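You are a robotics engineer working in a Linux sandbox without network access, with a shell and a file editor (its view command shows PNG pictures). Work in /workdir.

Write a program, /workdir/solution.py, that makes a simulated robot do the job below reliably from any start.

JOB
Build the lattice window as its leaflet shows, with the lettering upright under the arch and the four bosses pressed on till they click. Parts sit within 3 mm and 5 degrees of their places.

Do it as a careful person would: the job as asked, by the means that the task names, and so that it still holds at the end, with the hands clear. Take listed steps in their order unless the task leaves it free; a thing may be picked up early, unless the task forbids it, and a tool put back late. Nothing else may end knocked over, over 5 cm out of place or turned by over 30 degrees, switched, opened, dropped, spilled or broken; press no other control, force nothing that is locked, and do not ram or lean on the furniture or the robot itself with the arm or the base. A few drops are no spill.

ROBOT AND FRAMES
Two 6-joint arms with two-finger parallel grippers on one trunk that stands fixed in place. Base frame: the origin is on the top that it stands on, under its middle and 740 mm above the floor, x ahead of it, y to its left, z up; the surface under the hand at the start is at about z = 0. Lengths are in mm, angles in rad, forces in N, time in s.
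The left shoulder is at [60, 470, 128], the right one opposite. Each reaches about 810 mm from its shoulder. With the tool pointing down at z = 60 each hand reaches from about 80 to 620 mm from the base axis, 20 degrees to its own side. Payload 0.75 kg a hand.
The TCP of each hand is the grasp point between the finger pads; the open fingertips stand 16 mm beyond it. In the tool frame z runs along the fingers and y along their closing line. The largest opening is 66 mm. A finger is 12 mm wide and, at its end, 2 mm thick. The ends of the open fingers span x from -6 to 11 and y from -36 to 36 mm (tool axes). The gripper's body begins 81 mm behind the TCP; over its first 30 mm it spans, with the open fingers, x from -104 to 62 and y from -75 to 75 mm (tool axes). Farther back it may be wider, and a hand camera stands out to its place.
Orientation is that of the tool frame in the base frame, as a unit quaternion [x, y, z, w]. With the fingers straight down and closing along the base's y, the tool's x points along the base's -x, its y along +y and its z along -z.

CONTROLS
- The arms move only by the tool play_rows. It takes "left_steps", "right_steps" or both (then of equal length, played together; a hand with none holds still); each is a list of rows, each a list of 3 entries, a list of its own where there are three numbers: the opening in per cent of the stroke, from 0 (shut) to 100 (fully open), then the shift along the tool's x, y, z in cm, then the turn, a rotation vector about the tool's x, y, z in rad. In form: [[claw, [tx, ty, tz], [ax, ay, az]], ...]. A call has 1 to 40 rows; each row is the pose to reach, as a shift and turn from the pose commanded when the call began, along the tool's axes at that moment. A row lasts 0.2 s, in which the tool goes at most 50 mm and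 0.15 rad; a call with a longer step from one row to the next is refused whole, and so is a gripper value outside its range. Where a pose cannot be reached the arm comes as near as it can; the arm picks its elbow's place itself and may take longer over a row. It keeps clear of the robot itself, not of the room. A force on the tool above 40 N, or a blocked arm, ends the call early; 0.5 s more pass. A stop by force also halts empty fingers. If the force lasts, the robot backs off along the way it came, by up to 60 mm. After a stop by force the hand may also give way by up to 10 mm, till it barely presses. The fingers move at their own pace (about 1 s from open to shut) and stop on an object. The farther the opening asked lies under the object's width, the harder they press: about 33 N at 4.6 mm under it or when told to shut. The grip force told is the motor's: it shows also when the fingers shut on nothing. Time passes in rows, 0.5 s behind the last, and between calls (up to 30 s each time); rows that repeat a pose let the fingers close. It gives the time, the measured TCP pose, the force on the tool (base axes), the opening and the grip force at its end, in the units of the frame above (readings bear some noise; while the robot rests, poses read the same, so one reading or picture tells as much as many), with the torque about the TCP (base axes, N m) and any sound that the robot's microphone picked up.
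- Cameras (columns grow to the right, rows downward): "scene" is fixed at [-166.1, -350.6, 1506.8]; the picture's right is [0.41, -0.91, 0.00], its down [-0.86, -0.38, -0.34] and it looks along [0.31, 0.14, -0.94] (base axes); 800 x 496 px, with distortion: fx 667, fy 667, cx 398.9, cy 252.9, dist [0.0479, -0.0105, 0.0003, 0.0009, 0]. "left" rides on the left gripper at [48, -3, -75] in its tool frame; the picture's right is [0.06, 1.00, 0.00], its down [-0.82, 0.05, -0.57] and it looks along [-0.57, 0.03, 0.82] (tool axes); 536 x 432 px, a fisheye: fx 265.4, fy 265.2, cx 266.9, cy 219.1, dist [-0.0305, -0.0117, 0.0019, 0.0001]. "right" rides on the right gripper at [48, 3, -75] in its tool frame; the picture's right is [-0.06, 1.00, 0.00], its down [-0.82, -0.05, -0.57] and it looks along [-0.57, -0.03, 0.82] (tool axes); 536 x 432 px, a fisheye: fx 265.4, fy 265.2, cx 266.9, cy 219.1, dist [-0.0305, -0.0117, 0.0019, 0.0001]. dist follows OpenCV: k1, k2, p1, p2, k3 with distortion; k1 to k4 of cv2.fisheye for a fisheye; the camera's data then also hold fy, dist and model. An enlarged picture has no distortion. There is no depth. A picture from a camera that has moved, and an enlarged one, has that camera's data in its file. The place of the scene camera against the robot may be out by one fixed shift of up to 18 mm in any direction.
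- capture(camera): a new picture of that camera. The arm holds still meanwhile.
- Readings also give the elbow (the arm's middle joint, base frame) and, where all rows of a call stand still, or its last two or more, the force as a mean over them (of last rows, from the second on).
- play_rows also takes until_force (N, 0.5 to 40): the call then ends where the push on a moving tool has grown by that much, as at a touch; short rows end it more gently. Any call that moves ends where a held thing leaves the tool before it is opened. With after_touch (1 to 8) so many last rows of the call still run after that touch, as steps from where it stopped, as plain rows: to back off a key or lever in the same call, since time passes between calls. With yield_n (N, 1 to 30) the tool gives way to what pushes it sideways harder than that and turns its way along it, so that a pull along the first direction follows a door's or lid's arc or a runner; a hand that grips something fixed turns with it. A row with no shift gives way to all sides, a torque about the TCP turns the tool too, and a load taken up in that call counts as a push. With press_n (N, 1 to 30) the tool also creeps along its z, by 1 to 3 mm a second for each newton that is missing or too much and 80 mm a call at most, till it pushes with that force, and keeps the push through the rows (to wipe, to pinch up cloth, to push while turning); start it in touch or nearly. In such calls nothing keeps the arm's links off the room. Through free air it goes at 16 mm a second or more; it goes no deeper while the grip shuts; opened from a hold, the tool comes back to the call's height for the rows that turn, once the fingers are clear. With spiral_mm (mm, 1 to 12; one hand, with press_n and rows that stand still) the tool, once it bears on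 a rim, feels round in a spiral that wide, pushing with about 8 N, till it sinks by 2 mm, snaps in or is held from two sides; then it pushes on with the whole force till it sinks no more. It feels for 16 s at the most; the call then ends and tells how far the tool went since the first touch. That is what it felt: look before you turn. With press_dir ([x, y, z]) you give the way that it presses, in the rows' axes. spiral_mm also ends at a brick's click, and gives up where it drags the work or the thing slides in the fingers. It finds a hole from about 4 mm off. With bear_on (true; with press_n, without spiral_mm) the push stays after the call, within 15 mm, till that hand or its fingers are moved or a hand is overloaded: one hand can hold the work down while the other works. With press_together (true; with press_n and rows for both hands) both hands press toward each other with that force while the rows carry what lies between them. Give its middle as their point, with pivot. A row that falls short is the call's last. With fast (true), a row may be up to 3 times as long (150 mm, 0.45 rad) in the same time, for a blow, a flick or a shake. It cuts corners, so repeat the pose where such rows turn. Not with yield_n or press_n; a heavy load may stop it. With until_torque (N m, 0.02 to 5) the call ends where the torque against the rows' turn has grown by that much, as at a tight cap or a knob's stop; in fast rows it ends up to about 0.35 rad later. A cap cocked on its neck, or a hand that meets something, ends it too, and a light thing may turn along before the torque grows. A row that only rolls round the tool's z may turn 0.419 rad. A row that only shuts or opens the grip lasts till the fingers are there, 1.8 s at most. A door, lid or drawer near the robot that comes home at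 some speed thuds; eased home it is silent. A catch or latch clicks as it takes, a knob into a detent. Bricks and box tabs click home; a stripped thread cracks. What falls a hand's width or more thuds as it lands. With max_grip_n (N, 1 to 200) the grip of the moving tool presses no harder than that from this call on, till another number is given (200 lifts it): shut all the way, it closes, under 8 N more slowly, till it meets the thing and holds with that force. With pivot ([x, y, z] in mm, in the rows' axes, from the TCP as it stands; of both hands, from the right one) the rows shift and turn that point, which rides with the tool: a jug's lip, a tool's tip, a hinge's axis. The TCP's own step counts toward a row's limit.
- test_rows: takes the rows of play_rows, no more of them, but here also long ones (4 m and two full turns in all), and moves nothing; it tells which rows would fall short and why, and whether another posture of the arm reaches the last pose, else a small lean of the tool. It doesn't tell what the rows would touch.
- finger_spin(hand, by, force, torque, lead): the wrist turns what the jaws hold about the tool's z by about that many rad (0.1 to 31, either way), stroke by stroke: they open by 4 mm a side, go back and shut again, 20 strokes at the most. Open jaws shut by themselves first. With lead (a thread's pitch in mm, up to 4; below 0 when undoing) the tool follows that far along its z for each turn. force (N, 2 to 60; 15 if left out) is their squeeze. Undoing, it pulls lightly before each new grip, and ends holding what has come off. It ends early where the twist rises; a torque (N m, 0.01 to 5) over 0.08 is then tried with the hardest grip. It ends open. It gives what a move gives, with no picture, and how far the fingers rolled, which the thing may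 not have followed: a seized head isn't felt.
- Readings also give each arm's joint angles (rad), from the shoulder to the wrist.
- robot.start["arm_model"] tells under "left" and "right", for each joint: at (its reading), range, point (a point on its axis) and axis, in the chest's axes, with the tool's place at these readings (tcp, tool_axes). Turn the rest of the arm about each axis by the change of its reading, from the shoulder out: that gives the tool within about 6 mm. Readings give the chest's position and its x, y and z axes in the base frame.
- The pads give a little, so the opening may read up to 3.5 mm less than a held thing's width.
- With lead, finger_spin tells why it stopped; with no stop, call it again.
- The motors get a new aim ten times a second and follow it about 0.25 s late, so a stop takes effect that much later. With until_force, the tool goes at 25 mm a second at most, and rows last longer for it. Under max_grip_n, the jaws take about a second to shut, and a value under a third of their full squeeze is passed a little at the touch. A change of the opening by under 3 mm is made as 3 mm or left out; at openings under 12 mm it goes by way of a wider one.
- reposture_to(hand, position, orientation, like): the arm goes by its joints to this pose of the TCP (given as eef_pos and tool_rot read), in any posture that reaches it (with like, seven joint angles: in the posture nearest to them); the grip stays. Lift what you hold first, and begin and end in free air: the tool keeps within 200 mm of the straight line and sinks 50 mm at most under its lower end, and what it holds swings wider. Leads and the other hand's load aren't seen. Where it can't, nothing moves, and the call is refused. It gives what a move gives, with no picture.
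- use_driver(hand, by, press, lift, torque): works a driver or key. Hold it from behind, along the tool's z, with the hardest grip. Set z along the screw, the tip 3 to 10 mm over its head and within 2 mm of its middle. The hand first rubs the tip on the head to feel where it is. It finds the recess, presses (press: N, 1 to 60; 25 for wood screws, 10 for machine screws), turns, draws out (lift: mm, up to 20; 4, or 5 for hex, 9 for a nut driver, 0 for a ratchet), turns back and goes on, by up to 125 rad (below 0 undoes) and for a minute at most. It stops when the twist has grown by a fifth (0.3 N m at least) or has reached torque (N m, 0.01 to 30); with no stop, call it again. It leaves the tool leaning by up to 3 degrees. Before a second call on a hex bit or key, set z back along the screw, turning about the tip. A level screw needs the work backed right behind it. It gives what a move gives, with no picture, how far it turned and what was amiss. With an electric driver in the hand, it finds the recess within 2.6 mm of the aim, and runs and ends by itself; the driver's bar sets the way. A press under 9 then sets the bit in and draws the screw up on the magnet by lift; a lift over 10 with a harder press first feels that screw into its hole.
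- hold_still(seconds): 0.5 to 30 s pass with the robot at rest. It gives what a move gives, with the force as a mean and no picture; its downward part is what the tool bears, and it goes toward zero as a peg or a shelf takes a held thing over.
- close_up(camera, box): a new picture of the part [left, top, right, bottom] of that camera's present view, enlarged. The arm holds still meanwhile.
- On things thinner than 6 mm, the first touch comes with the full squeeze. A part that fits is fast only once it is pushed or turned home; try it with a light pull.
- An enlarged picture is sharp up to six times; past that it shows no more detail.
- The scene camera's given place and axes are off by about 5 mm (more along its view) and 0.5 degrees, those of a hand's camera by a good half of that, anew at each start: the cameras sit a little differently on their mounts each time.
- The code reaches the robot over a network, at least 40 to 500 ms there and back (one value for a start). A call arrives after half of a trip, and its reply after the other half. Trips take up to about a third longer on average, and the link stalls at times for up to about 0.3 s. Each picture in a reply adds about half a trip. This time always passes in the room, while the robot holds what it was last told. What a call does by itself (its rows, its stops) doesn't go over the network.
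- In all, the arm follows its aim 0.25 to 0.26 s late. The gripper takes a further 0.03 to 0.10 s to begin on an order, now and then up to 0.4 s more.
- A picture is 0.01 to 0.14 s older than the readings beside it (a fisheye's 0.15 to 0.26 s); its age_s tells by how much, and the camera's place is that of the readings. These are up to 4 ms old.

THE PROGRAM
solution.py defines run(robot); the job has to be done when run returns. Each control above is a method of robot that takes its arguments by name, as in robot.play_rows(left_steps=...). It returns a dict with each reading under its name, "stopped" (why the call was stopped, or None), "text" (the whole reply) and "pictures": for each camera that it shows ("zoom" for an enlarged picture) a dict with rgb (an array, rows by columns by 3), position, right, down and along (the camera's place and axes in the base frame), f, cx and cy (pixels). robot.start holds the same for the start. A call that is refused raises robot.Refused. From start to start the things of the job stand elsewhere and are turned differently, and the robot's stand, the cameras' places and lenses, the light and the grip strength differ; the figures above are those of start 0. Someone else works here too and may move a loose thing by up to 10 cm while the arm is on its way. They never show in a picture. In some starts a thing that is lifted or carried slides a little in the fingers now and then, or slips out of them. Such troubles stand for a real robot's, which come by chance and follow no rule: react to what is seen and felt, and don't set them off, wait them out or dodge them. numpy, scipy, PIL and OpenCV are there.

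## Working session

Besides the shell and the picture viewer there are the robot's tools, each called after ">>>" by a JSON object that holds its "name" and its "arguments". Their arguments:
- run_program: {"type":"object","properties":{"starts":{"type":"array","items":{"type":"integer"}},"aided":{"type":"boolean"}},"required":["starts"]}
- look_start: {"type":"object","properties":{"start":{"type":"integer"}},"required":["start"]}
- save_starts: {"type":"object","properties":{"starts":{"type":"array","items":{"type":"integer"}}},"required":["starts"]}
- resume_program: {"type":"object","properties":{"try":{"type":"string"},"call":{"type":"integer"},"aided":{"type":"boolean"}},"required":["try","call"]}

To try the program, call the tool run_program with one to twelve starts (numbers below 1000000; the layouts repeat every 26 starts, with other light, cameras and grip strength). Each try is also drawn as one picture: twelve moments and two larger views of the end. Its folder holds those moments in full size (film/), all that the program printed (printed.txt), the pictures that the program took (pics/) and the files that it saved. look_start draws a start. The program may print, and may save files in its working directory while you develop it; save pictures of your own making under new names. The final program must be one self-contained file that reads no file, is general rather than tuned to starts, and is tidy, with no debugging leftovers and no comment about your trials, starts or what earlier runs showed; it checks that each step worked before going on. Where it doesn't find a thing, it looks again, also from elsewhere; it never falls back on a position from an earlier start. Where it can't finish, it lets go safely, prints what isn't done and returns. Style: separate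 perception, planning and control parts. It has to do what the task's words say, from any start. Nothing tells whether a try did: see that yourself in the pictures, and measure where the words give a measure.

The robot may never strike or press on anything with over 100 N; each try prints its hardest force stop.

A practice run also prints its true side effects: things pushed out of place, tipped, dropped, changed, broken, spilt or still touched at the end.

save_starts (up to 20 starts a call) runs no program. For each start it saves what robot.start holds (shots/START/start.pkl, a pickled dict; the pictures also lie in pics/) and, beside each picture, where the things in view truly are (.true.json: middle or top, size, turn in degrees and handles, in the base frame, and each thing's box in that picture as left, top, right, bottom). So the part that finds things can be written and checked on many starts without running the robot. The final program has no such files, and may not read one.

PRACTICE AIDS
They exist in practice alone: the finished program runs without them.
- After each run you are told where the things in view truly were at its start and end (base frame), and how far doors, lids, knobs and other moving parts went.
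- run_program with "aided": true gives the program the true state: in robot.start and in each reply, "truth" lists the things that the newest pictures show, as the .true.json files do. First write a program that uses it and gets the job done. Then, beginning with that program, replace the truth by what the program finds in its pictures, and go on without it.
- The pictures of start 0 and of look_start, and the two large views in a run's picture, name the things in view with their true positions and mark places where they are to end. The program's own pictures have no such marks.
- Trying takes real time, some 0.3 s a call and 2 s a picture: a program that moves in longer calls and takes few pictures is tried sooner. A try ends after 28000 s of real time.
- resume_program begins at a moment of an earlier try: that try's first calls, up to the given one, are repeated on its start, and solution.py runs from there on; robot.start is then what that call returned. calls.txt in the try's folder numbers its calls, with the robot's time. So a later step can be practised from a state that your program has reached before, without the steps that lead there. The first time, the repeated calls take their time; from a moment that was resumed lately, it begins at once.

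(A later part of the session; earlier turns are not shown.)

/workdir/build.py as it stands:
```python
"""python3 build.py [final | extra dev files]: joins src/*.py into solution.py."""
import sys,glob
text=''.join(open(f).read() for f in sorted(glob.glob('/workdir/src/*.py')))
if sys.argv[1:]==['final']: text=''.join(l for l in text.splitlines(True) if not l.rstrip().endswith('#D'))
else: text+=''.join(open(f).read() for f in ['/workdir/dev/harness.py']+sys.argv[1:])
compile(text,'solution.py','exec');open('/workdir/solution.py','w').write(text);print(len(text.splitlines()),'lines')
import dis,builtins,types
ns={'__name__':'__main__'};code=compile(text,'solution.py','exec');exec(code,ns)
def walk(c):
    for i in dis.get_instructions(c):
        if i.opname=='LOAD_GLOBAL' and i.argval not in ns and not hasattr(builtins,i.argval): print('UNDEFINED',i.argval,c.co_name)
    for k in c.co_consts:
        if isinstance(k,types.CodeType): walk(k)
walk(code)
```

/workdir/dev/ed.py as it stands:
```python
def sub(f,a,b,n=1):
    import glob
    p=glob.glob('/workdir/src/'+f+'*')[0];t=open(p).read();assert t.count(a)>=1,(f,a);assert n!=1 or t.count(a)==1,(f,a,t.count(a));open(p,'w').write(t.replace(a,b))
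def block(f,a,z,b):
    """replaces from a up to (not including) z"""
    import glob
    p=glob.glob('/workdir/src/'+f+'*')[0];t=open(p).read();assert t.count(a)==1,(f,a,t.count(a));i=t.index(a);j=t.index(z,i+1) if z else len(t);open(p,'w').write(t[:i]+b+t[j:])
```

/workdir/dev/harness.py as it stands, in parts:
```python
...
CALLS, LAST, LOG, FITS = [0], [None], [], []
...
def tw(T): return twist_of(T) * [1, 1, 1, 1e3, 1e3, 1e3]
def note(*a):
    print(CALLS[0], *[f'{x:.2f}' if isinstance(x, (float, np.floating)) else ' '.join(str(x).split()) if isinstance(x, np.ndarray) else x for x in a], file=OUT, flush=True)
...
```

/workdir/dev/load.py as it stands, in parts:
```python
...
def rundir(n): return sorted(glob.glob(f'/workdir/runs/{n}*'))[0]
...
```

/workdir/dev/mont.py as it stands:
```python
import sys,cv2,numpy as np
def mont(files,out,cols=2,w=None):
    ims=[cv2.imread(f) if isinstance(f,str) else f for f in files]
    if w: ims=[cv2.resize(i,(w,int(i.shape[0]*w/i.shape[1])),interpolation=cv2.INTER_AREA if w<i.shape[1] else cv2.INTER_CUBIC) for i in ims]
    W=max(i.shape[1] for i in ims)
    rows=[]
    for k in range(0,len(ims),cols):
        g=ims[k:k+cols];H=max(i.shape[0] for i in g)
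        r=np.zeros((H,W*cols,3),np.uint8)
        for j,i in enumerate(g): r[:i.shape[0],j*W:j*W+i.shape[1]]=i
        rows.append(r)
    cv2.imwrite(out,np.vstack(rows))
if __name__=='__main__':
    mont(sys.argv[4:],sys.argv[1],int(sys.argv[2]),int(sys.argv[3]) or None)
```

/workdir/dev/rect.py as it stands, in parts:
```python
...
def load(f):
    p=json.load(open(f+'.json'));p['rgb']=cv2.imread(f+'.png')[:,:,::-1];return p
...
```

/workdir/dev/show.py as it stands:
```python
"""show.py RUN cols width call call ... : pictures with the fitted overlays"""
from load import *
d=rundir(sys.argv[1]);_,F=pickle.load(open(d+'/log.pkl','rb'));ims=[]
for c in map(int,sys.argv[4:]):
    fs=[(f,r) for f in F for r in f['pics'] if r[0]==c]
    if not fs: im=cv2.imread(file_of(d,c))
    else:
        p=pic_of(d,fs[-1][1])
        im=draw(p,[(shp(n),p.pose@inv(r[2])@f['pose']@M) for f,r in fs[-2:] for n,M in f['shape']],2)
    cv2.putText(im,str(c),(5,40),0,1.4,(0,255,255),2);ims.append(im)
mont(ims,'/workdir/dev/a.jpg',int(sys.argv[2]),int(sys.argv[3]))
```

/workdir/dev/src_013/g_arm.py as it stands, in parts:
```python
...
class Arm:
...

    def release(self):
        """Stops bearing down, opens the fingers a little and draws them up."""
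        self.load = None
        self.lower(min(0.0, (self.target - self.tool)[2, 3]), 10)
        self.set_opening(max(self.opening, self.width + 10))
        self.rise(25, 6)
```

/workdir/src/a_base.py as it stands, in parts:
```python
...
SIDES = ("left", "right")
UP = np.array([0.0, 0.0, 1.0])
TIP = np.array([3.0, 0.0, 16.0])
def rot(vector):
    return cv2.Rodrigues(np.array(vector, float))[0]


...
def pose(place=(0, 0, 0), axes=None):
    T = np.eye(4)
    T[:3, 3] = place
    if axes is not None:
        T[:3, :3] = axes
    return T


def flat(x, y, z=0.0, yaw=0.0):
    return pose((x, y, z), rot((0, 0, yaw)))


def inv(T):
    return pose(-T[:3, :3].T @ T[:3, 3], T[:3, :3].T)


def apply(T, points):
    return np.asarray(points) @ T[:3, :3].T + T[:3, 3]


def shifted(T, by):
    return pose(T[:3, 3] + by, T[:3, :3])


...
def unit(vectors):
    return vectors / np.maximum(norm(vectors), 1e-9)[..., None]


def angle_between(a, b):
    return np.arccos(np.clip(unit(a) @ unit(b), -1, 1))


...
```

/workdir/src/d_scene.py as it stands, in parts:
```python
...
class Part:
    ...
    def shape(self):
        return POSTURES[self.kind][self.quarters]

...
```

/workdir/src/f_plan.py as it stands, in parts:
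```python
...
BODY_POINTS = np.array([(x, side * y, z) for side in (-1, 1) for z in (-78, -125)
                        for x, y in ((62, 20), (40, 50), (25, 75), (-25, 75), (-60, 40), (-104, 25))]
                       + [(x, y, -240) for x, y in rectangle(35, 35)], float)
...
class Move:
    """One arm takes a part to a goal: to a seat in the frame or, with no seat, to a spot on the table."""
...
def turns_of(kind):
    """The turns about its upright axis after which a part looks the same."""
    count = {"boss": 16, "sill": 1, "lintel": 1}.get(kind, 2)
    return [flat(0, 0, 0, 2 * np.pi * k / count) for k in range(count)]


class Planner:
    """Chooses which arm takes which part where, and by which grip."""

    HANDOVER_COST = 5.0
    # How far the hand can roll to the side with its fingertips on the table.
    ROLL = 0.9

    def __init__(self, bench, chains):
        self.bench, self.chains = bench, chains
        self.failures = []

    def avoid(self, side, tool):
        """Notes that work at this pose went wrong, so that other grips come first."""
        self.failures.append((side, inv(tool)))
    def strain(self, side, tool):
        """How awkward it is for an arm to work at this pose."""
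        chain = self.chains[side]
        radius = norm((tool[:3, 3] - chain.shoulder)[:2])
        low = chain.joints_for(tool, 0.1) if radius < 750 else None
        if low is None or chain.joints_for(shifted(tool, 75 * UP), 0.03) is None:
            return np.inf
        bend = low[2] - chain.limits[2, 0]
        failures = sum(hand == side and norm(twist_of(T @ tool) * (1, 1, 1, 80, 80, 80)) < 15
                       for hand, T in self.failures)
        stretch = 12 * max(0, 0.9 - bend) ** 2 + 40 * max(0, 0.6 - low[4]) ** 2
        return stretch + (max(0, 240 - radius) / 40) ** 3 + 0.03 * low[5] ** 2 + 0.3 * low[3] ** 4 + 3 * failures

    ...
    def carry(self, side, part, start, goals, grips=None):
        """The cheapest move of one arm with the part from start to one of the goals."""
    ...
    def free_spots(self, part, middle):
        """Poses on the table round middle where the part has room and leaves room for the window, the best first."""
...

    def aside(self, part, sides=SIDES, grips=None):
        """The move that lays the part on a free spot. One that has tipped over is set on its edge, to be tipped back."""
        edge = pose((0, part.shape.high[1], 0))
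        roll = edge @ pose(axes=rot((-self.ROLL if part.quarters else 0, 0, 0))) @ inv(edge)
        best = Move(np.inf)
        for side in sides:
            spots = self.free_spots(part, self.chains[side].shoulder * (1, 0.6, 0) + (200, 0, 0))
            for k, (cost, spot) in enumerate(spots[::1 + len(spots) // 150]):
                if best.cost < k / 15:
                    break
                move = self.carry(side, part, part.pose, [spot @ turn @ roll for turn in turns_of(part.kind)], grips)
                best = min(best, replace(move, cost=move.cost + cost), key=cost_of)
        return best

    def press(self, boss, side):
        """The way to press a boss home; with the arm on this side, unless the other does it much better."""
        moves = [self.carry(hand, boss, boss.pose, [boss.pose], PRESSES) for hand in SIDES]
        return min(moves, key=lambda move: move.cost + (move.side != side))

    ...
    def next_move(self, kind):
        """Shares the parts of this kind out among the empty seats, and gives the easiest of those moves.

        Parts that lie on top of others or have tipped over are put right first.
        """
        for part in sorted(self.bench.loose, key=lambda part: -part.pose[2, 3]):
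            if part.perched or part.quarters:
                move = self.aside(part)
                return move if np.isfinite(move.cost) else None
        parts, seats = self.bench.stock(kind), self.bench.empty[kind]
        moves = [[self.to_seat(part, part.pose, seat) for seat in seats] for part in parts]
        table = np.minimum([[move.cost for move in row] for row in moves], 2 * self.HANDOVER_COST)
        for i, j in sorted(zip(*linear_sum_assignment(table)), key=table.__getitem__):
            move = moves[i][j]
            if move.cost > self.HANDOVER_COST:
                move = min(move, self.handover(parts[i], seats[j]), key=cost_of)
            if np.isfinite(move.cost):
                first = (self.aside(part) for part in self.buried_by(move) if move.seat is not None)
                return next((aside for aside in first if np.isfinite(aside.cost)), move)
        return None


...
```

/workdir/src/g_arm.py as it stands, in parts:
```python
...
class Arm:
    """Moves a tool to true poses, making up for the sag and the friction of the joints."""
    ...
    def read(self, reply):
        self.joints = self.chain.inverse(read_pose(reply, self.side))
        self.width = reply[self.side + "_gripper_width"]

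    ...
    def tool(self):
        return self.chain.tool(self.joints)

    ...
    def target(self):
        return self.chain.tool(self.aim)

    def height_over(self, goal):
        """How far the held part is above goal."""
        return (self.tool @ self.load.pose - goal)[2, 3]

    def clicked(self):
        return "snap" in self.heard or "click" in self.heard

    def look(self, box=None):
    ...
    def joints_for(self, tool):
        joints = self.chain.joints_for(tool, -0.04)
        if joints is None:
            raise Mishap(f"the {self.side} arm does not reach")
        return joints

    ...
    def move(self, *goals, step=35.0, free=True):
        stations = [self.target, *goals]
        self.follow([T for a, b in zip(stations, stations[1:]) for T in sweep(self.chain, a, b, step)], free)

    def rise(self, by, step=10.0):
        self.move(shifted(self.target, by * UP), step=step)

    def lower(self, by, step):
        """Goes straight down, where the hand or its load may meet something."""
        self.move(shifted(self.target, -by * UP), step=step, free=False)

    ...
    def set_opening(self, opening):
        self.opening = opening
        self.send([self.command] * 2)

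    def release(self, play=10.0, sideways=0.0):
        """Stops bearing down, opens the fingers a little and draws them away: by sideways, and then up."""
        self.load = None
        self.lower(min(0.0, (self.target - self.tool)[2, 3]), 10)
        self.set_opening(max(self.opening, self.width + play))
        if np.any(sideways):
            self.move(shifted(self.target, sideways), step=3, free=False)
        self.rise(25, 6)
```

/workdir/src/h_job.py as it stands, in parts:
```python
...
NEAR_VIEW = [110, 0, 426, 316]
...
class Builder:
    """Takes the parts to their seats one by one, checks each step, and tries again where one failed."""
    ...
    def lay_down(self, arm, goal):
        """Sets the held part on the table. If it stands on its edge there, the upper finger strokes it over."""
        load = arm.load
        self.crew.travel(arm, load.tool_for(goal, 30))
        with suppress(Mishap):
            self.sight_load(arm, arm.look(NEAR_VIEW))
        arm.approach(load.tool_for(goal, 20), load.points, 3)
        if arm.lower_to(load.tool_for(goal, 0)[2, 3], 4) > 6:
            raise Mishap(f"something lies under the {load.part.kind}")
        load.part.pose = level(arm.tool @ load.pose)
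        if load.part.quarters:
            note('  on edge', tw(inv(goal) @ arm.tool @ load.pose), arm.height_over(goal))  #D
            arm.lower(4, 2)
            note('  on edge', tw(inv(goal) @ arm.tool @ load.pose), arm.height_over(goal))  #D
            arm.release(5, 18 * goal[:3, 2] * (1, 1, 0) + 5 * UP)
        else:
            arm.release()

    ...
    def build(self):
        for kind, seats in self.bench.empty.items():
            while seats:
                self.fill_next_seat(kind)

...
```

>>> {"name": "resume_program", "arguments": {"try": "013_start26", "call": 146}}

```text
start 26: the program ran to its end; ended at 2073 s after 885 calls; force stops 0; side effects: none; picture: runs/016_start26/film.png
truly, at the start (base frame, mm): long lattice bar middle [141.0, 124.0, 8.0], turned 99.0 degrees; long lattice bar middle [235.0, 265.0, 8.0], turned -63.0 degrees; long lattice bar middle [315.0, 143.0, 8.0], turned 90.0 degrees; flowered lattice bar middle [265.0, -320.0, 8.0], turned 12.0 degrees; flowered lattice bar middle [123.0, -134.0, 8.0], turned 155.0 degrees; flowered lattice bar middle [480.0, -147.0, 8.0], turned -107.0 degrees; flowered lattice bar middle [270.0, -408.0, 8.0], turned -2.0 degrees; window jamb middle [294.0, -473.0, 8.0], turned -6.0 degrees; window jamb middle [198.0, -631.0, 8.0], turned -63.0 degrees; window sill middle [383.0, 245.0, 8.0], turned 92.0 degrees; arched lintel middle [448.0, 253.0, 8.0], turned -88.0 degrees; corner boss middle [552.0, -470.0, 8.0], turned 141.0 degrees; corner boss middle [349.0, -619.0, 8.0], turned -49.0 degrees; corner boss middle [390.0, -332.0, 8.0], turned -71.0 degrees; corner boss middle [456.0, -566.0, 8.0], turned -36.0 degrees
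truly, at the end (base frame, mm): long lattice bar middle [273.0, 356.0, 6.0], turned -48.0 degrees; long lattice bar middle [235.0, 265.0, 8.0], turned -63.0 degrees; long lattice bar middle [315.0, 143.0, 8.0], turned 90.0 degrees; flowered lattice bar middle [265.0, -320.0, 8.0], turned 12.0 degrees; flowered lattice bar middle [123.0, -134.0, 8.0], turned 155.0 degrees; flowered lattice bar middle [480.0, -147.0, 8.0], turned -107.0 degrees; flowered lattice bar middle [270.0, -408.0, 8.0], turned -2.0 degrees; window jamb middle [294.0, -473.0, 8.0], turned -6.0 degrees; window jamb middle [198.0, -631.0, 8.0], turned -63.0 degrees; window sill middle [383.0, 245.0, 8.0], turned 92.0 degrees; arched lintel middle [448.0, 253.0, 8.0], turned -88.0 degrees; corner boss middle [552.0, -470.0, 8.0], turned 141.0 degrees; corner boss middle [349.0, -619.0, 8.0], turned -49.0 degrees; corner boss middle [390.0, -332.0, 8.0], turned -71.0 degrees; corner boss middle [456.0, -566.0, 8.0], turned -36.0 degrees; window frame middle [320.0, -100.0, 24.0], turned -90.0 degrees
Trying again, since the long bar is not where it was.
CRASH ap(f"too many tries with a {kind} failed")
<run_path>.Mishap: too many tries with a long bar failed
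```

```bash
cd /workdir && cut -c1-150 runs/016_start26/notes.txt | grep -v appr | head -50
```

```text
148 CHECKPOINT t 347.60 cpu 0.36
148 MOVE long bar right 1.39 seat 2 from [154.2 110.6] to [ 337.6 -116.8] grip 0.00 0.28
153   part 0.49 295.05 [-0.3 -0.6 -3.5 -0.2 1.5 -6.8]
160   part 0.26 195.75 [ 0.3 -0.2 -3.6 2.6 0.6 -8.7]
160 MISHAP the long bar is not where it was
174   blob long bar 1 0.78 [156.3 111.3 0. ] 203.21
175 CHECKPOINT t 397.60 cpu 2.80
175 MOVE long bar left 0.16 seat None from [156.3 111.3] to [272.3 344. ] grip 0.00 0.00
178   part 0.76 230.80 [ -1.3 0.3 -0.1 0.1 -0.5 -10.2]
183   part 0.71 226.15 [ 0.4 0.5 -0.2 0. 4.8 0. ]
185   at grip [-0.3 0.6 0.8 1.4 2.3 4.4]
186   width 15.00 [-0.2 0.5 2.1 1.5 2.3 4.5]
189   held 0.57 0.58 208.05 [ 0. -0.3 2.1 13.2 13.5 1.2]
194   held 0.60 0.68 205.05 [-1.5 0.3 -3. 3.5 12.5 -4.9]
197   on edge [ 1.2 -0.2 0.3 -1.3 -2.4 -1.6] 0.34
198   on edge [ 1.5 1.7 -1.3 -1.5 -2.5 -1.9] -2.13
210   blob long bar 1 0.76 [272.3 341.2 0. ] 201.71
210   blob long bar 1 0.36 [648.8 527.6 0. ] 72.00
211 CHECKPOINT t 462.50 cpu 9.21
211 MOVE long bar left 0.30 seat None from [272.3 341.2] to [272.3 344. ] grip 0.00 0.00
213   part 0.82 220.60 [ 1. 0.1 -1. 0.9 -1.8 -2.6]
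215   part 0.75 216.50 [-0.2 0.1 0.2 0.9 -3.6 -1.2]
216   at grip [-0.2 -0.3 -1.2 0.5 0.4 6.8]
217   width 15.00 [ 0. -0.4 -0.9 0.6 0.4 6.8]
219   held 0.58 0.61 199.80 [ 0.5 0.4 -1.6 6.5 -17.8 5.1]
222   held 0.75 0.75 194.15 [ 0.8 0.4 -2.3 1.2 -8.7 -3.8]
224   on edge [ 0.5 -0.7 -0.5 -2.1 3.9 -3.7] 0.22
225   on edge [ 0.3 1.8 -2.5 -5.1 5.4 -9.1] -2.99
237   blob long bar 1 0.75 [270.4 343.6 0. ] 202.67
237   blob long bar 1 0.35 [629.9 528.8 0. ] 68.00
237   blob long bar 0 0.34 [284. -13.9 0. ] 61.14
238 CHECKPOINT t 517.10 cpu 17.52
238 MOVE long bar left 0.30 seat None from [270.4 343.6] to [272.3 344. ] grip 0.00 0.00
240   part 0.83 223.60 [ 0.6 0. -0.4 0.2 -1.6 -1.9]
242   part 0.76 217.50 [ 0.5 -0. -0.2 0.8 -3.5 -0.8]
244   at grip [-0. -0.7 0.2 1. -5.4 4.9]
245   width 15.00 [ 0.1 -0.9 0.6 -0.2 -2.9 2.3]
247   held 0.58 0.63 199.80 [ 0.8 0.5 -0.5 11.6 -22.8 1.6]
250   held 0.76 0.76 195.15 [ 0.4 0.4 -1.6 0.2 -3.9 -3.2]
252   on edge [ 0.2 -1.7 -0. 0.4 6.4 -3.3] 1.33
253   on edge [-0.4 0.4 -2.3 -3.1 7.7 -3.9] -1.76
265   blob long bar 1 0.76 [269.5 344.7 0. ] 202.38
265   blob long bar 1 0.36 [500.5 534.8 0. ] 64.00
266 CHECKPOINT t 570.70 cpu 23.64
266 MOVE long bar left 0.30 seat None from [269.5 344.7] to [272.3 344. ] grip 0.00 0.00
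268   part 0.82 236.00 [ 1.8 -0.4 -0.6 0.7 -2.9 -6.4]
270   part 0.75 216.50 [-0.4 -0.3 -0.1 1. -3.5 0.1]
271   at grip [ 1.3 -0. -0.5 1.9 2.9 3.1]
272   width 15.00 [ 1.2 0.1 -0.2 2. 2.9 3.1]
274   held 0.60 0.64 201.65 [ 2.5 0.4 -1.2 11.7 -22.6 -0.4]
```

```bash
cd /workdir/dev && ls ../runs/016_start26/own | sort -n | awk -F. '$1>185 && $1<235' | tr '\n' ' '; python3 show.py 016 3 500 219 222 226 231 199 204
```

```text
189.png 194.png 199.png 204.png 206.png 208.png 210.png 213.png 215.png 219.png 222.png 226.png 231.png 233.png 
```

View /workdir/dev/a.jpg

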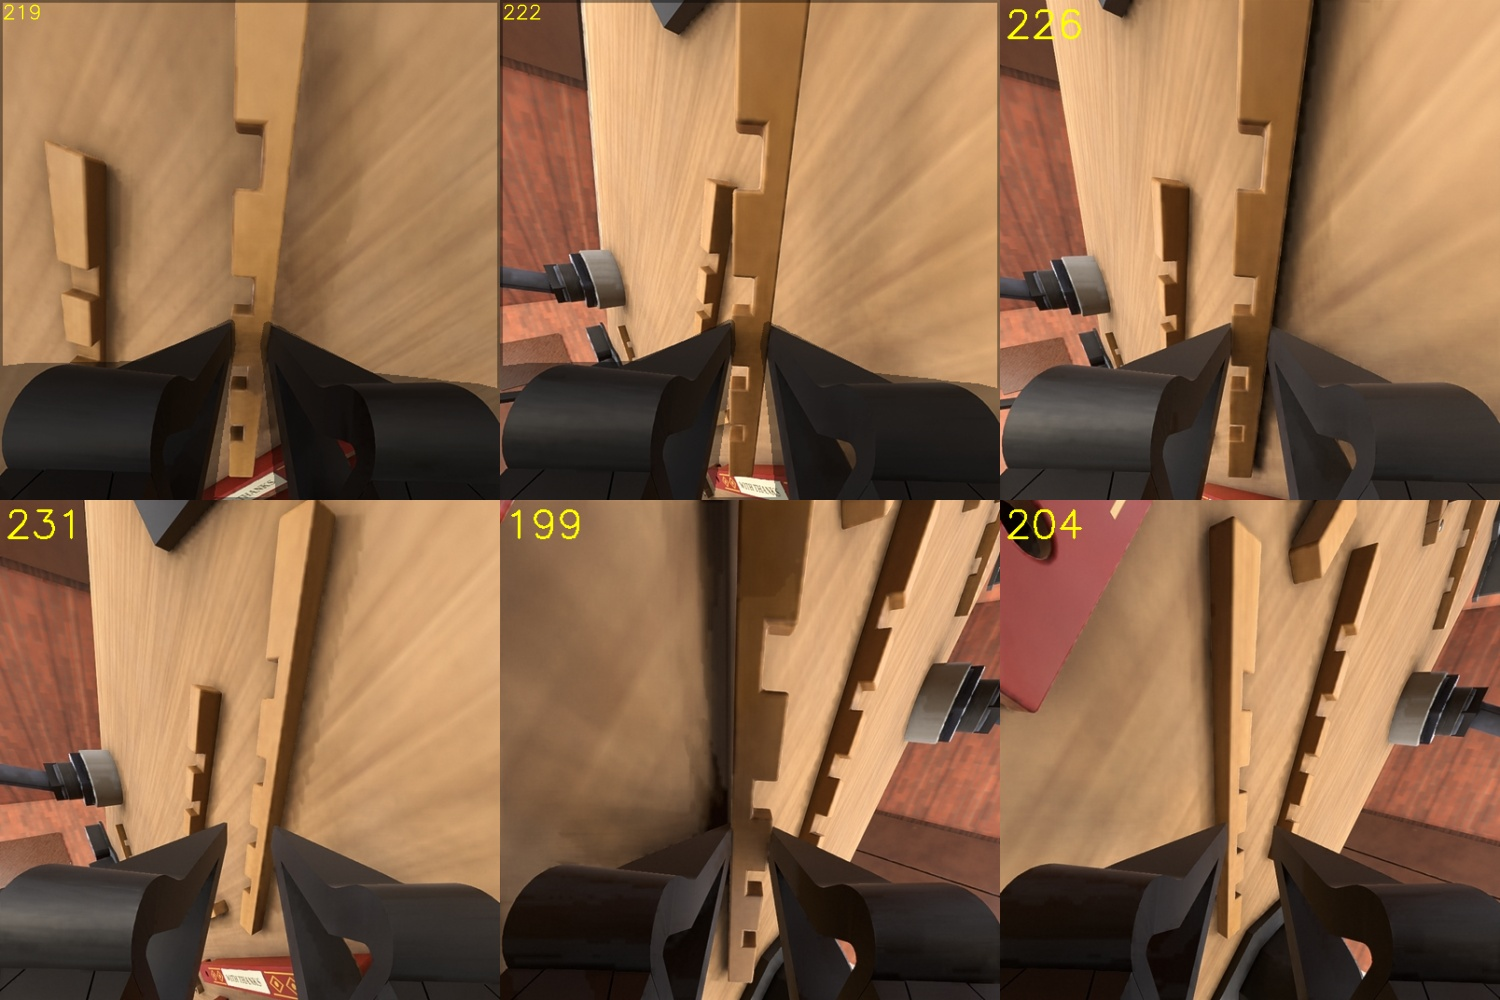

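```bash
cd /workdir && grep -n hold_still runs/016_start26/calls.txt | head -5; head -2 runs/016_start26/calls.txt; cat > dev/p1.py <<'E'
exec(open('/workdir/dev/ed.py').read())
sub('f','ROLL = 0.9','ROLL = 1.08')
block('g','    def release(self',None,'''    def touch_down(self):
        """Goes on down till the tool stays behind its target."""
        for _ in range(7):
            if (self.tool - self.target)[2, 3] < 3:
                self.lower(2, 2)
                note('  touch', (self.tool - self.target)[:3, 3], self.tool[2, 3], LAST[0][self.side + '_contact_force'], LAST[0][self.side + '_torque'])  #D

    def release(self, sideways=None):
        """Opens the fingers a little and draws them up; first sideways, if one of them is under the part."""
        self.load, bearing = None, max(0.0, (self.tool - self.target)[2, 3])
        if sideways is None:
            self.lower(-bearing, 10)
        self.set_opening(max(self.opening, self.width + 10))
        if sideways is not None:
            self.look(NEAR_VIEW)  #D
            self.move(shifted(self.target, sideways + (bearing + 5) * UP), step=3, free=False)
        self.rise(25, 6)


''')
block('h','''        if load.part.quarters:
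            note('  on edge\'''','    def lower_into','''        if load.part.quarters:
            arm.touch_down()
            note('  on edge', tw(inv(goal) @ arm.tool @ load.pose), arm.height_over(goal))  #D
            arm.look(NEAR_VIEW)  #D
            arm.release(18 * goal[:3, 2] * (1, 1, 0))
            arm.look(NEAR_VIEW)  #D
        else:
            arm.release()

''')
sub('h','If it stands on its edge there, the upper finger strokes it over.','One that is set on its edge there falls over onto its next side.')
E
python3 dev/p1.py; cat > dev/r1.py <<'E'
MOVES=1
def resumed(b):
    b.faults=[]
    pf=Builder.perform;n=[0]
    def perform(s,m):
        n[0]+=1
        if n[0]>MOVES: raise KeyError
        pf(s,m)
    Builder.perform=perform
    try: b.build()
    except KeyError: pass
E
python3 build.py dev/r1.py
```

```text
114:114 293.1 s hold_still
146:146 346.4 s hold_still
147:147 347.6 s hold_still
174:174 397.6 s hold_still
210:210 462.5 s hold_still
1 1.7 s play_rows
2 4.2 s play_rows
1944 lines
```

>>> {"name": "resume_program", "arguments": {"try": "016_start26", "call": 210}}

```text
start 26: the program ran to its end; ended at 559 s after 48 calls; force stops 5, the hardest at 40 N; side effects: none; picture: runs/017_start26/film.png
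truly, at the start (base frame, mm): long lattice bar middle [141.0, 124.0, 8.0], turned 99.0 degrees; long lattice bar middle [235.0, 265.0, 8.0], turned -63.0 degrees; long lattice bar middle [315.0, 143.0, 8.0], turned 90.0 degrees; flowered lattice bar middle [265.0, -320.0, 8.0], turned 12.0 degrees; flowered lattice bar middle [123.0, -134.0, 8.0], turned 155.0 degrees; flowered lattice bar middle [480.0, -147.0, 8.0], turned -107.0 degrees; flowered lattice bar middle [270.0, -408.0, 8.0], turned -2.0 degrees; window jamb middle [294.0, -473.0, 8.0], turned -6.0 degrees; window jamb middle [198.0, -631.0, 8.0], turned -63.0 degrees; window sill middle [383.0, 245.0, 8.0], turned 92.0 degrees; arched lintel middle [448.0, 253.0, 8.0], turned -88.0 degrees; corner boss middle [552.0, -470.0, 8.0], turned 141.0 degrees; corner boss middle [349.0, -619.0, 8.0], turned -49.0 degrees; corner boss middle [390.0, -332.0, 8.0], turned -71.0 degrees; corner boss middle [456.0, -566.0, 8.0], turned -36.0 degrees
truly, at the end (base frame, mm): long lattice bar middle [264.0, 395.0, 6.0], turned -47.0 degrees; long lattice bar middle [235.0, 265.0, 8.0], turned -63.0 degrees; long lattice bar middle [315.0, 143.0, 8.0], turned 90.0 degrees; flowered lattice bar middle [265.0, -320.0, 8.0], turned 12.0 degrees; flowered lattice bar middle [123.0, -134.0, 8.0], turned 155.0 degrees; flowered lattice bar middle [480.0, -147.0, 8.0], turned -107.0 degrees; flowered lattice bar middle [270.0, -408.0, 8.0], turned -2.0 degrees; window jamb middle [294.0, -473.0, 8.0], turned -6.0 degrees; window jamb middle [198.0, -631.0, 8.0], turned -63.0 degrees; window sill middle [383.0, 245.0, 8.0], turned 92.0 degrees; arched lintel middle [448.0, 253.0, 8.0], turned -88.0 degrees; corner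 boss middle [552.0, -470.0, 8.0], turned 141.0 degrees; corner boss middle [349.0, -619.0, 8.0], turned -49.0 degrees; corner boss middle [390.0, -332.0, 8.0], turned -71.0 degrees; corner boss middle [456.0, -566.0, 8.0], turned -36.0 degrees; window frame middle [320.0, -100.0, 24.0], turned -90.0 degrees
Trying again, since the left arm was stopped: stopped in row 9 (left hand): the force on the tool passed its limit at 40 N (the readings are from after the stop); the commanded pose is now the measured one.
```

```bash
cd /workdir && cut -c1-150 runs/017_start26/notes.txt | grep -v appr | head -50; cd dev;  python3 show.py 017 3 500 $(ls ../runs/017_start26/own | sort -n | cut -d. -f1 | sed -n 5,7p)
```

```text
212 CHECKPOINT t 463.70 cpu 0.56
212 MOVE long bar left 0.55 seat None from [272.3 341.2] to [273.2 344.7] grip 0.00 0.15
214   part 0.80 219.15 [ 1.5 0.2 -0.7 0.1 -1.2 -3. ]
216   part 0.76 209.30 [ 0.8 -0.1 -0.9 0.2 -5.9 -2.8]
218   at grip [ 1. -0.4 0.1 0.3 3.3 -2.8]
219   width 15.00 [ 0.9 -0.4 0.4 0.3 3.3 -2.8]
221   held 0.62 0.65 198.95 [ 1.8 0.4 -0.4 5.2 -18.1 -1.3]
224   held 0.76 0.76 189.60 [ 0.3 0.4 -1.4 0.7 -6.5 -1.6]
227    TEXT stopped in row 9 (left hand): the force on the tool passed its limit at 40 N (the readings are from after the stop); the commanded pose is
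227 MISHAP the left arm was stopped: stopped in row 9 (left hand): the force on the tool passed its limit at 40 N (the readings are from after the sto
231   held 0.78 0.80 189.60 [-0. -0. -0. 0.9 -0.3 -1.4]
233    TEXT stopped in row 9 (left hand): the force on the tool passed its limit at 40 N (the readings are from after the stop); the commanded pose is
236   held 0.75 0.75 189.60 [-0. 0. -0.1 1.1 -0.2 -0.6]
239    TEXT stopped in row 2 (left hand): the force on the tool passed its limit at 40 N (the readings are from after the stop); the commanded pose is
242   held 0.78 0.79 189.60 [-0. -0.1 0.1 -6.8 -1.1 -0.9]
244    TEXT stopped in row 9 (left hand): the force on the tool passed its limit at 40 N (the readings are from after the stop); the commanded pose is
247   held 0.77 0.77 189.60 [ 0.1 0. 0.2 3.1 0.7 -0.2]
249    TEXT stopped in row 9 (left hand): the force on the tool passed its limit at 40 N (the readings are from after the stop); the commanded pose is
258   blob long bar 1 0.74 [261.9 383.3 0. ] 204.53
258   blob long bar 1 0.35 [502.9 534.3 0. ] 66.00
259 CHECKPOINT t 558.50 cpu 10.66
259 MOVE long bar left 0.79 seat None from [261.9 383.3] to [273.2 344.7] grip 0.00 0.00
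```

View /workdir/dev/a.jpg

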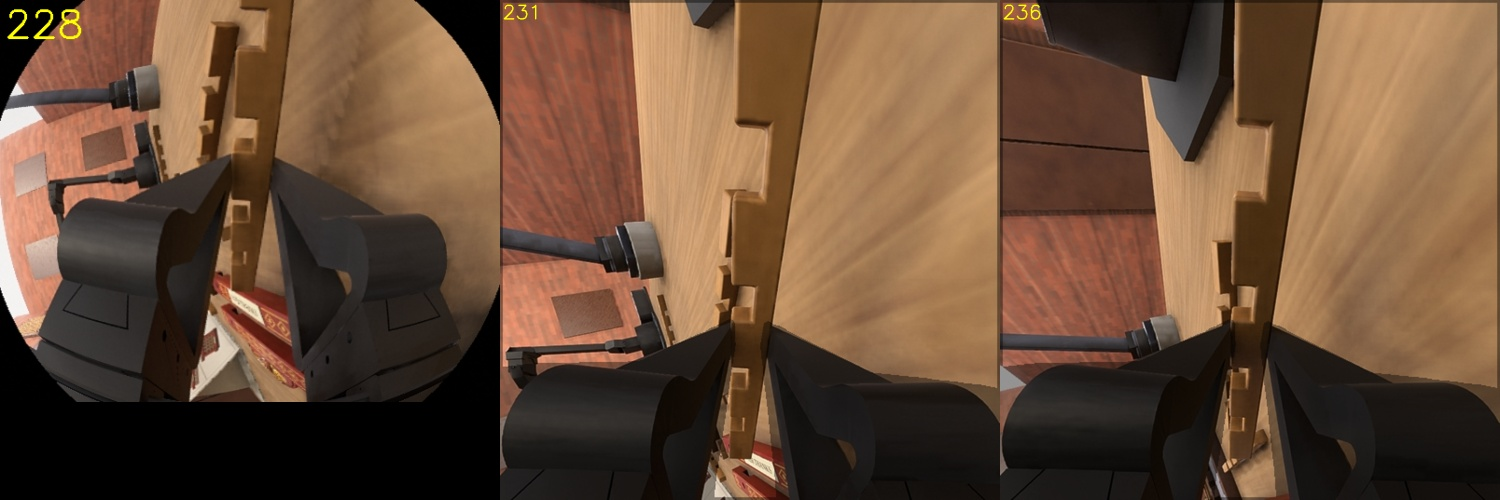

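```bash
cd /workdir/dev && cat > lg2.py <<'E'
from load import *
np.set_printoptions(precision=1)
L,_=pickle.load(open(rundir(sys.argv[1])+'/log.pkl','rb'))
for e in L:
    if int(sys.argv[2])<=e['call']<=int(sys.argv[3]): print(e['call'],e['n'],'tip',apply(e['tool'],TIP),'w',e['width'],'F',e['force'],'q',(e['q']).round(2).tolist(),'aim-q',(e['aim']-e['q'])*1e3)
E
python3 lg2.py 017 223 233; python3 lg2.py 016 216 230
```

```text
223 18 tip [277.1 350.3  41. ] w 15.0 F [1.3, -0.2, 4.5] q [-0.13, 0.38, 2.13, 0.7, 1.55, -1.27] aim-q [ -0.7  -0.2   9.4   7.2  -7.2 -12. ]
225 8 tip [279.4 348.9  30.4] w 15.0 F [-9.6, -0.2, 6.0] q [-0.12, 0.41, 2.12, 0.7, 1.53, -1.28] aim-q [-11.7  -1.7  15.2   6.6   0.8 -12. ]
226 8 tip [276.5 350.8  31.4] w 15.0 F [-10.5, 0.0, 5.4] q [-0.13, 0.41, 2.13, 0.7, 1.54, -1.29] aim-q [-0.3 -2.1  5.2  4.9 -6.3 -2.8]
227 9 tip [279.1 348.8  24. ] w 15.0 F [0.3, 0.8, 6.6] q [-0.13, 0.43, 2.13, 0.71, 1.51, -1.29] aim-q [0. 0. 0. 0. 0. 0.]
229 7 tip [275.3 347.8  76.8] w 15.0 F [-1.2, -0.1, -9.0] q [-0.13, 0.28, 2.13, 0.71, 1.63, -1.19] aim-q [ -0.3   3.1 -14.4  -3.5   2.7  -1.1]
230 5 tip [276.1 368.4  43.4] w 15.0 F [2.0, 1.5, 4.8] q [-0.19, 0.37, 2.14, 0.66, 1.57, -1.31] aim-q [-3.9 17.4 -7.5 -3.9  5.6  9.1]
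232 8 tip [277.6 369.7  31.4] w 15.0 F [-9.0, -0.3, 4.3] q [-0.19, 0.41, 2.13, 0.66, 1.55, -1.31] aim-q [ 0.9  0.6  2.  -3.6 -0.5  0.3]
233 9 tip [279.1 368.3  24.8] w 15.0 F [0.8, 1.3, 5.9] q [-0.19, 0.43, 2.13, 0.66, 1.53, -1.31] aim-q [0. 0. 0. 0. 0. 0.]
216 7 tip [273.4 340.4   5.7] w 30.0 F [-0.3, -1.5, 6.5] q [0.48, -0.1, 2.45, 0.05, 0.77, -0.39] aim-q [-0.6  3.   1.1 -0.1 -4.2  7.2]
217 2 tip [273.2 340.5   5.4] w 15.0 F [2.1, -1.0, 7.4] q [0.48, -0.1, 2.45, 0.05, 0.77, -0.39] aim-q [-0.6  2.8 -0.1 -0.2 -2.9  7.3]
218 7 tip [272.2 341.4  24.8] w 15.0 F [0.3, -0.2, -11.6] q [0.48, -0.15, 2.42, 0.05, 0.86, -0.39] aim-q [ 0.5 -4.2 -4.   0.1  2.2  8.2]
220 4 tip [272.5 339.7  68.5] w 15.0 F [1.1, 0.9, -10.2] q [0.49, -0.26, 2.35, 0.05, 1.03, -0.38] aim-q [-6.   3.8 -5.6  1.4  6.3 -7.9]
221 16 tip [278.5 348.1  41.2] w 15.0 F [3.1, -0.6, 4.6] q [-0.02, 0.3, 2.1, 0.58, 1.5, -1.16] aim-q [ 0.7 -3.2 12.4  4.2 -6.3 -8.7]
223 8 tip [275.3 348.3  31.8] w 15.0 F [2.9, 1.2, 4.8] q [-0.02, 0.32, 2.11, 0.58, 1.48, -1.17] aim-q [-3.4 -0.2 -1.1  1.  -0.  -0. ]
224 8 tip [276.  347.8  12.3] w 15.0 F [4.5, 0.8, 4.4] q [-0.01, 0.38, 2.12, 0.58, 1.43, -1.21] aim-q [-4.7 -2.1  2.3 -0.6 -2.3  0.7]
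225 3 tip [275.8 348.    9.1] w 15.0 F [3.5, 0.6, 5.8] q [-0.02, 0.39, 2.11, 0.58, 1.42, -1.22] aim-q [-4.4 -1.9  3.8  0.1 -7.2  5.3]
227 2 tip [275.5 347.8   9.3] w 15.0 F [0.4, -0.4, -0.3] q [-0.02, 0.39, 2.12, 0.58, 1.42, -1.21] aim-q [-4.4 -2.3  1.5 -1.8 -4.   3. ]
228 2 tip [275.  347.8   9.9] w 19.9 F [3.3, -0.4, -0.9] q [-0.01, 0.39, 2.12, 0.58, 1.42, -1.21] aim-q [-4.7 -3.1  2.5 -0.8 -8.8  1.9]
229 9 tip [289.4 358.   14.2] w 19.9 F [-12.2, -1.2, 2.6] q [-0.04, 0.4, 2.06, 0.56, 1.46, -1.2] aim-q [-1.3 -5.2 11.1  0.9 -5.5 -8.5]
230 8 tip [289.  359.3  38.3] w 19.9 F [-0.5, -1.0, -8.4] q [-0.05, 0.34, 2.05, 0.55, 1.53, -1.16] aim-q [  2.6 -11.3  12.1   2.6  -8.2 -12.1]
```

```bash
cd /workdir && cat > dev/p1.py <<'E'
exec(open('/workdir/dev/ed.py').read())
sub('f','ROLL = 1.08','ROLL = 0.9')
sub('f','''        if low is None or chain.joints_for(shifted(tool, 75 * UP), 0.03) is None:
''','''        if low is None or chain.joints_for(shifted(tool, 75 * UP), 0.03) is None or apply(tool, BODY_POINTS)[:, 2].min() < 6:
''')
block('f','    def aside(self','    def press(','''    def aside(self, part, sides=SIDES, grips=None, roll=0.0):
        """The move that lays the part on a free spot or, with a roll, sets it on its edge there."""
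        edge, best = flat(0, part.shape.high[1]), Move(np.inf)
        stances = [turn @ edge @ pose(axes=rot((-roll, 0, 0))) @ inv(edge) for turn in turns_of(part.kind)]
        for side in sides:
            spots = self.free_spots(part, self.chains[side].shoulder * (1, 0.6, 0) + (200, 0, 0))
            for k, (cost, spot) in enumerate(spots[::1 + len(spots) // 150]):
                if best.cost < k / 15:
                    break
                move = self.carry(side, part, part.pose, [spot @ stance for stance in stances], grips)
                best = min(best, replace(move, cost=move.cost + cost), key=cost_of)
        return best

''')
sub('f','''                move = self.aside(part)
                return move if np.isfinite(move.cost) else None
''','''                moves = (self.aside(part, roll=roll) for roll in ((self.ROLL, 0) if part.quarters else (0,)))
                return next((move for move in moves if np.isfinite(move.cost)), None)
''')
block('g','    def touch_down(self',None,'''    def release(self):
        """Stops bearing down, opens the fingers a little and draws them up."""
        self.load = None
        self.lower(-self.bearing(), 10)
        self.set_opening(max(self.opening, self.width + 10))
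        self.rise(25, 6)

    def stroke_over(self, way):
        """Stands the held bar on its edge, and tips it this way with fingers too close to let it fall back."""
        for _ in range(6):
            if self.bearing() < 3:
                self.lower(1.5, 2)
                note('  touch', (self.tool - self.target)[:3, 3], self.tool[2, 3], LAST[0][self.side + '_contact_force'], LAST[0][self.side + '_torque'])  #D
        self.load = None
        self.set_opening(self.width + 2.7)
        self.look(NEAR_VIEW)  #D
        self.move(shifted(self.target, 15 * way + (self.bearing() + 4) * UP), step=3, free=False)
        self.look(NEAR_VIEW)  #D
        self.rise(25, 6)
        self.look(NEAR_VIEW)  #D


''')
sub('g','''    def clicked(self):''','''    def bearing(self):
        """How far something holds the tool above its target."""
        return max(0.0, (self.tool - self.target)[2, 3])

    def clicked(self):''')
block('h','''        if load.part.quarters:
            arm.touch_down''','    def lower_into','''        if angle_between(goal[:3, 2], UP) > 0.5:
            arm.stroke_over(unit(goal[:3, 2] * (1, 1, 0)))
        else:
            arm.release()

''')
sub('h','''        """Sets the held part on the table. One that is set on its edge there falls over onto its next side."""
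''','')
E
python3 dev/p1.py; python3 build.py dev/r1.py
```

```text
1945 lines
```

>>> {"name": "resume_program", "arguments": {"try": "016_start26", "call": 210}}

```text
start 26: the program ran to its end; ended at 519 s after 32 calls; force stops 0; side effects: none; picture: runs/018_start26/film.png
truly, at the start (base frame, mm): long lattice bar middle [141.0, 124.0, 8.0], turned 99.0 degrees; long lattice bar middle [235.0, 265.0, 8.0], turned -63.0 degrees; long lattice bar middle [315.0, 143.0, 8.0], turned 90.0 degrees; flowered lattice bar middle [265.0, -320.0, 8.0], turned 12.0 degrees; flowered lattice bar middle [123.0, -134.0, 8.0], turned 155.0 degrees; flowered lattice bar middle [480.0, -147.0, 8.0], turned -107.0 degrees; flowered lattice bar middle [270.0, -408.0, 8.0], turned -2.0 degrees; window jamb middle [294.0, -473.0, 8.0], turned -6.0 degrees; window jamb middle [198.0, -631.0, 8.0], turned -63.0 degrees; window sill middle [383.0, 245.0, 8.0], turned 92.0 degrees; arched lintel middle [448.0, 253.0, 8.0], turned -88.0 degrees; corner boss middle [552.0, -470.0, 8.0], turned 141.0 degrees; corner boss middle [349.0, -619.0, 8.0], turned -49.0 degrees; corner boss middle [390.0, -332.0, 8.0], turned -71.0 degrees; corner boss middle [456.0, -566.0, 8.0], turned -36.0 degrees
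truly, at the end (base frame, mm): long lattice bar middle [283.0, 366.0, 8.0], turned -49.0 degrees; long lattice bar middle [235.0, 265.0, 8.0], turned -63.0 degrees; long lattice bar middle [315.0, 143.0, 8.0], turned 90.0 degrees; flowered lattice bar middle [265.0, -320.0, 8.0], turned 12.0 degrees; flowered lattice bar middle [123.0, -134.0, 8.0], turned 155.0 degrees; flowered lattice bar middle [480.0, -147.0, 8.0], turned -107.0 degrees; flowered lattice bar middle [270.0, -408.0, 8.0], turned -2.0 degrees; window jamb middle [294.0, -473.0, 8.0], turned -6.0 degrees; window jamb middle [198.0, -631.0, 8.0], turned -63.0 degrees; window sill middle [383.0, 245.0, 8.0], turned 92.0 degrees; arched lintel middle [448.0, 253.0, 8.0], turned -88.0 degrees; corner boss middle [552.0, -470.0, 8.0], turned 141.0 degrees; corner boss middle [349.0, -619.0, 8.0], turned -49.0 degrees; corner boss middle [390.0, -332.0, 8.0], turned -71.0 degrees; corner boss middle [456.0, -566.0, 8.0], turned -36.0 degrees; window frame middle [320.0, -100.0, 24.0], turned -90.0 degrees
```

```bash
cd /workdir && cut -c1-150 runs/018_start26/notes.txt | grep -v appr | head -50; cd dev;  python3 show.py 018 3 400 $(ls ../runs/018_start26/own | sort -n | cut -d. -f1 | sed -n 5,7p)
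```

```text
213 CHECKPOINT t 463.70 cpu 0.35
213 MOVE long bar left 0.30 seat None from [272.3 341.2] to [272.3 344. ] grip 0.00 0.00
215   part 0.82 221.60 [ 2.1 0.4 -0.9 1. -2.4 -3. ]
217   part 0.71 216.50 [-0.2 -0.1 -0.1 0.3 -4.1 -1.3]
218   at grip [-0.1 -0.5 -1.4 1.6 4. 4.4]
219   width 15.00 [ 0.1 -0.6 -1.2 1.6 4. 4.5]
221   held 0.58 0.59 200.65 [ -0.2 0.3 -0.5 8.4 -14.6 -0.9]
224   held 0.66 0.75 194.15 [ 1.5 0.6 -3.3 0.9 -17.4 -1.8]
227   touch [-0.8 -1.4 1.1] 21.33 [1.1, 0.2, 4.9] [-0.03, 0.16, -0.09]
228   touch [-0.9 -0.9 1.1] 19.86 [-0.7, -0.3, 5.3] [-0.17, 0.18, -0.11]
229   touch [-0.4 -0.9 1.7] 18.86 [0.5, 0.3, 6.0] [-0.19, 0.15, -0.09]
230   touch [-1. -1.2 2.3] 17.88 [-1.5, 0.6, 6.6] [-0.09, 0.18, -0.19]
231   touch [-1. -1.3 3.7] 17.78 [-1.2, -0.2, 11.6] [0.06, -0.1, -0.13]
243   blob long bar 0 0.69 [280.3 352.4 0. ] 198.90
243   blob long bar 0 0.35 [501.7 532.8 0. ] 68.00
244 CHECKPOINT t 518.60 cpu 5.46
244 MOVE long bar left 1.60 seat 0 from [306. 126.6] to [ 261.6 -113.7] grip 0.00 0.28
```

View /workdir/dev/a.jpg

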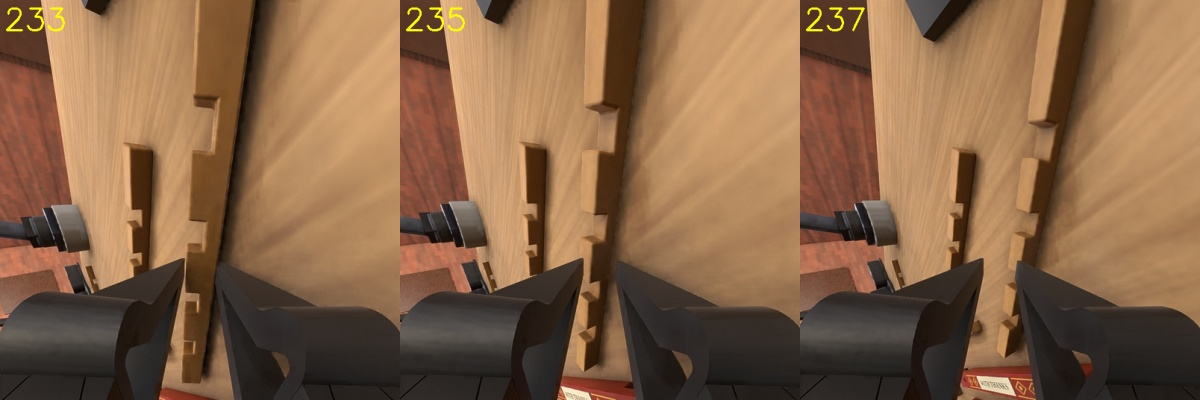

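```bash
cd /workdir
python3 build.py
```

```text
1934 lines
```

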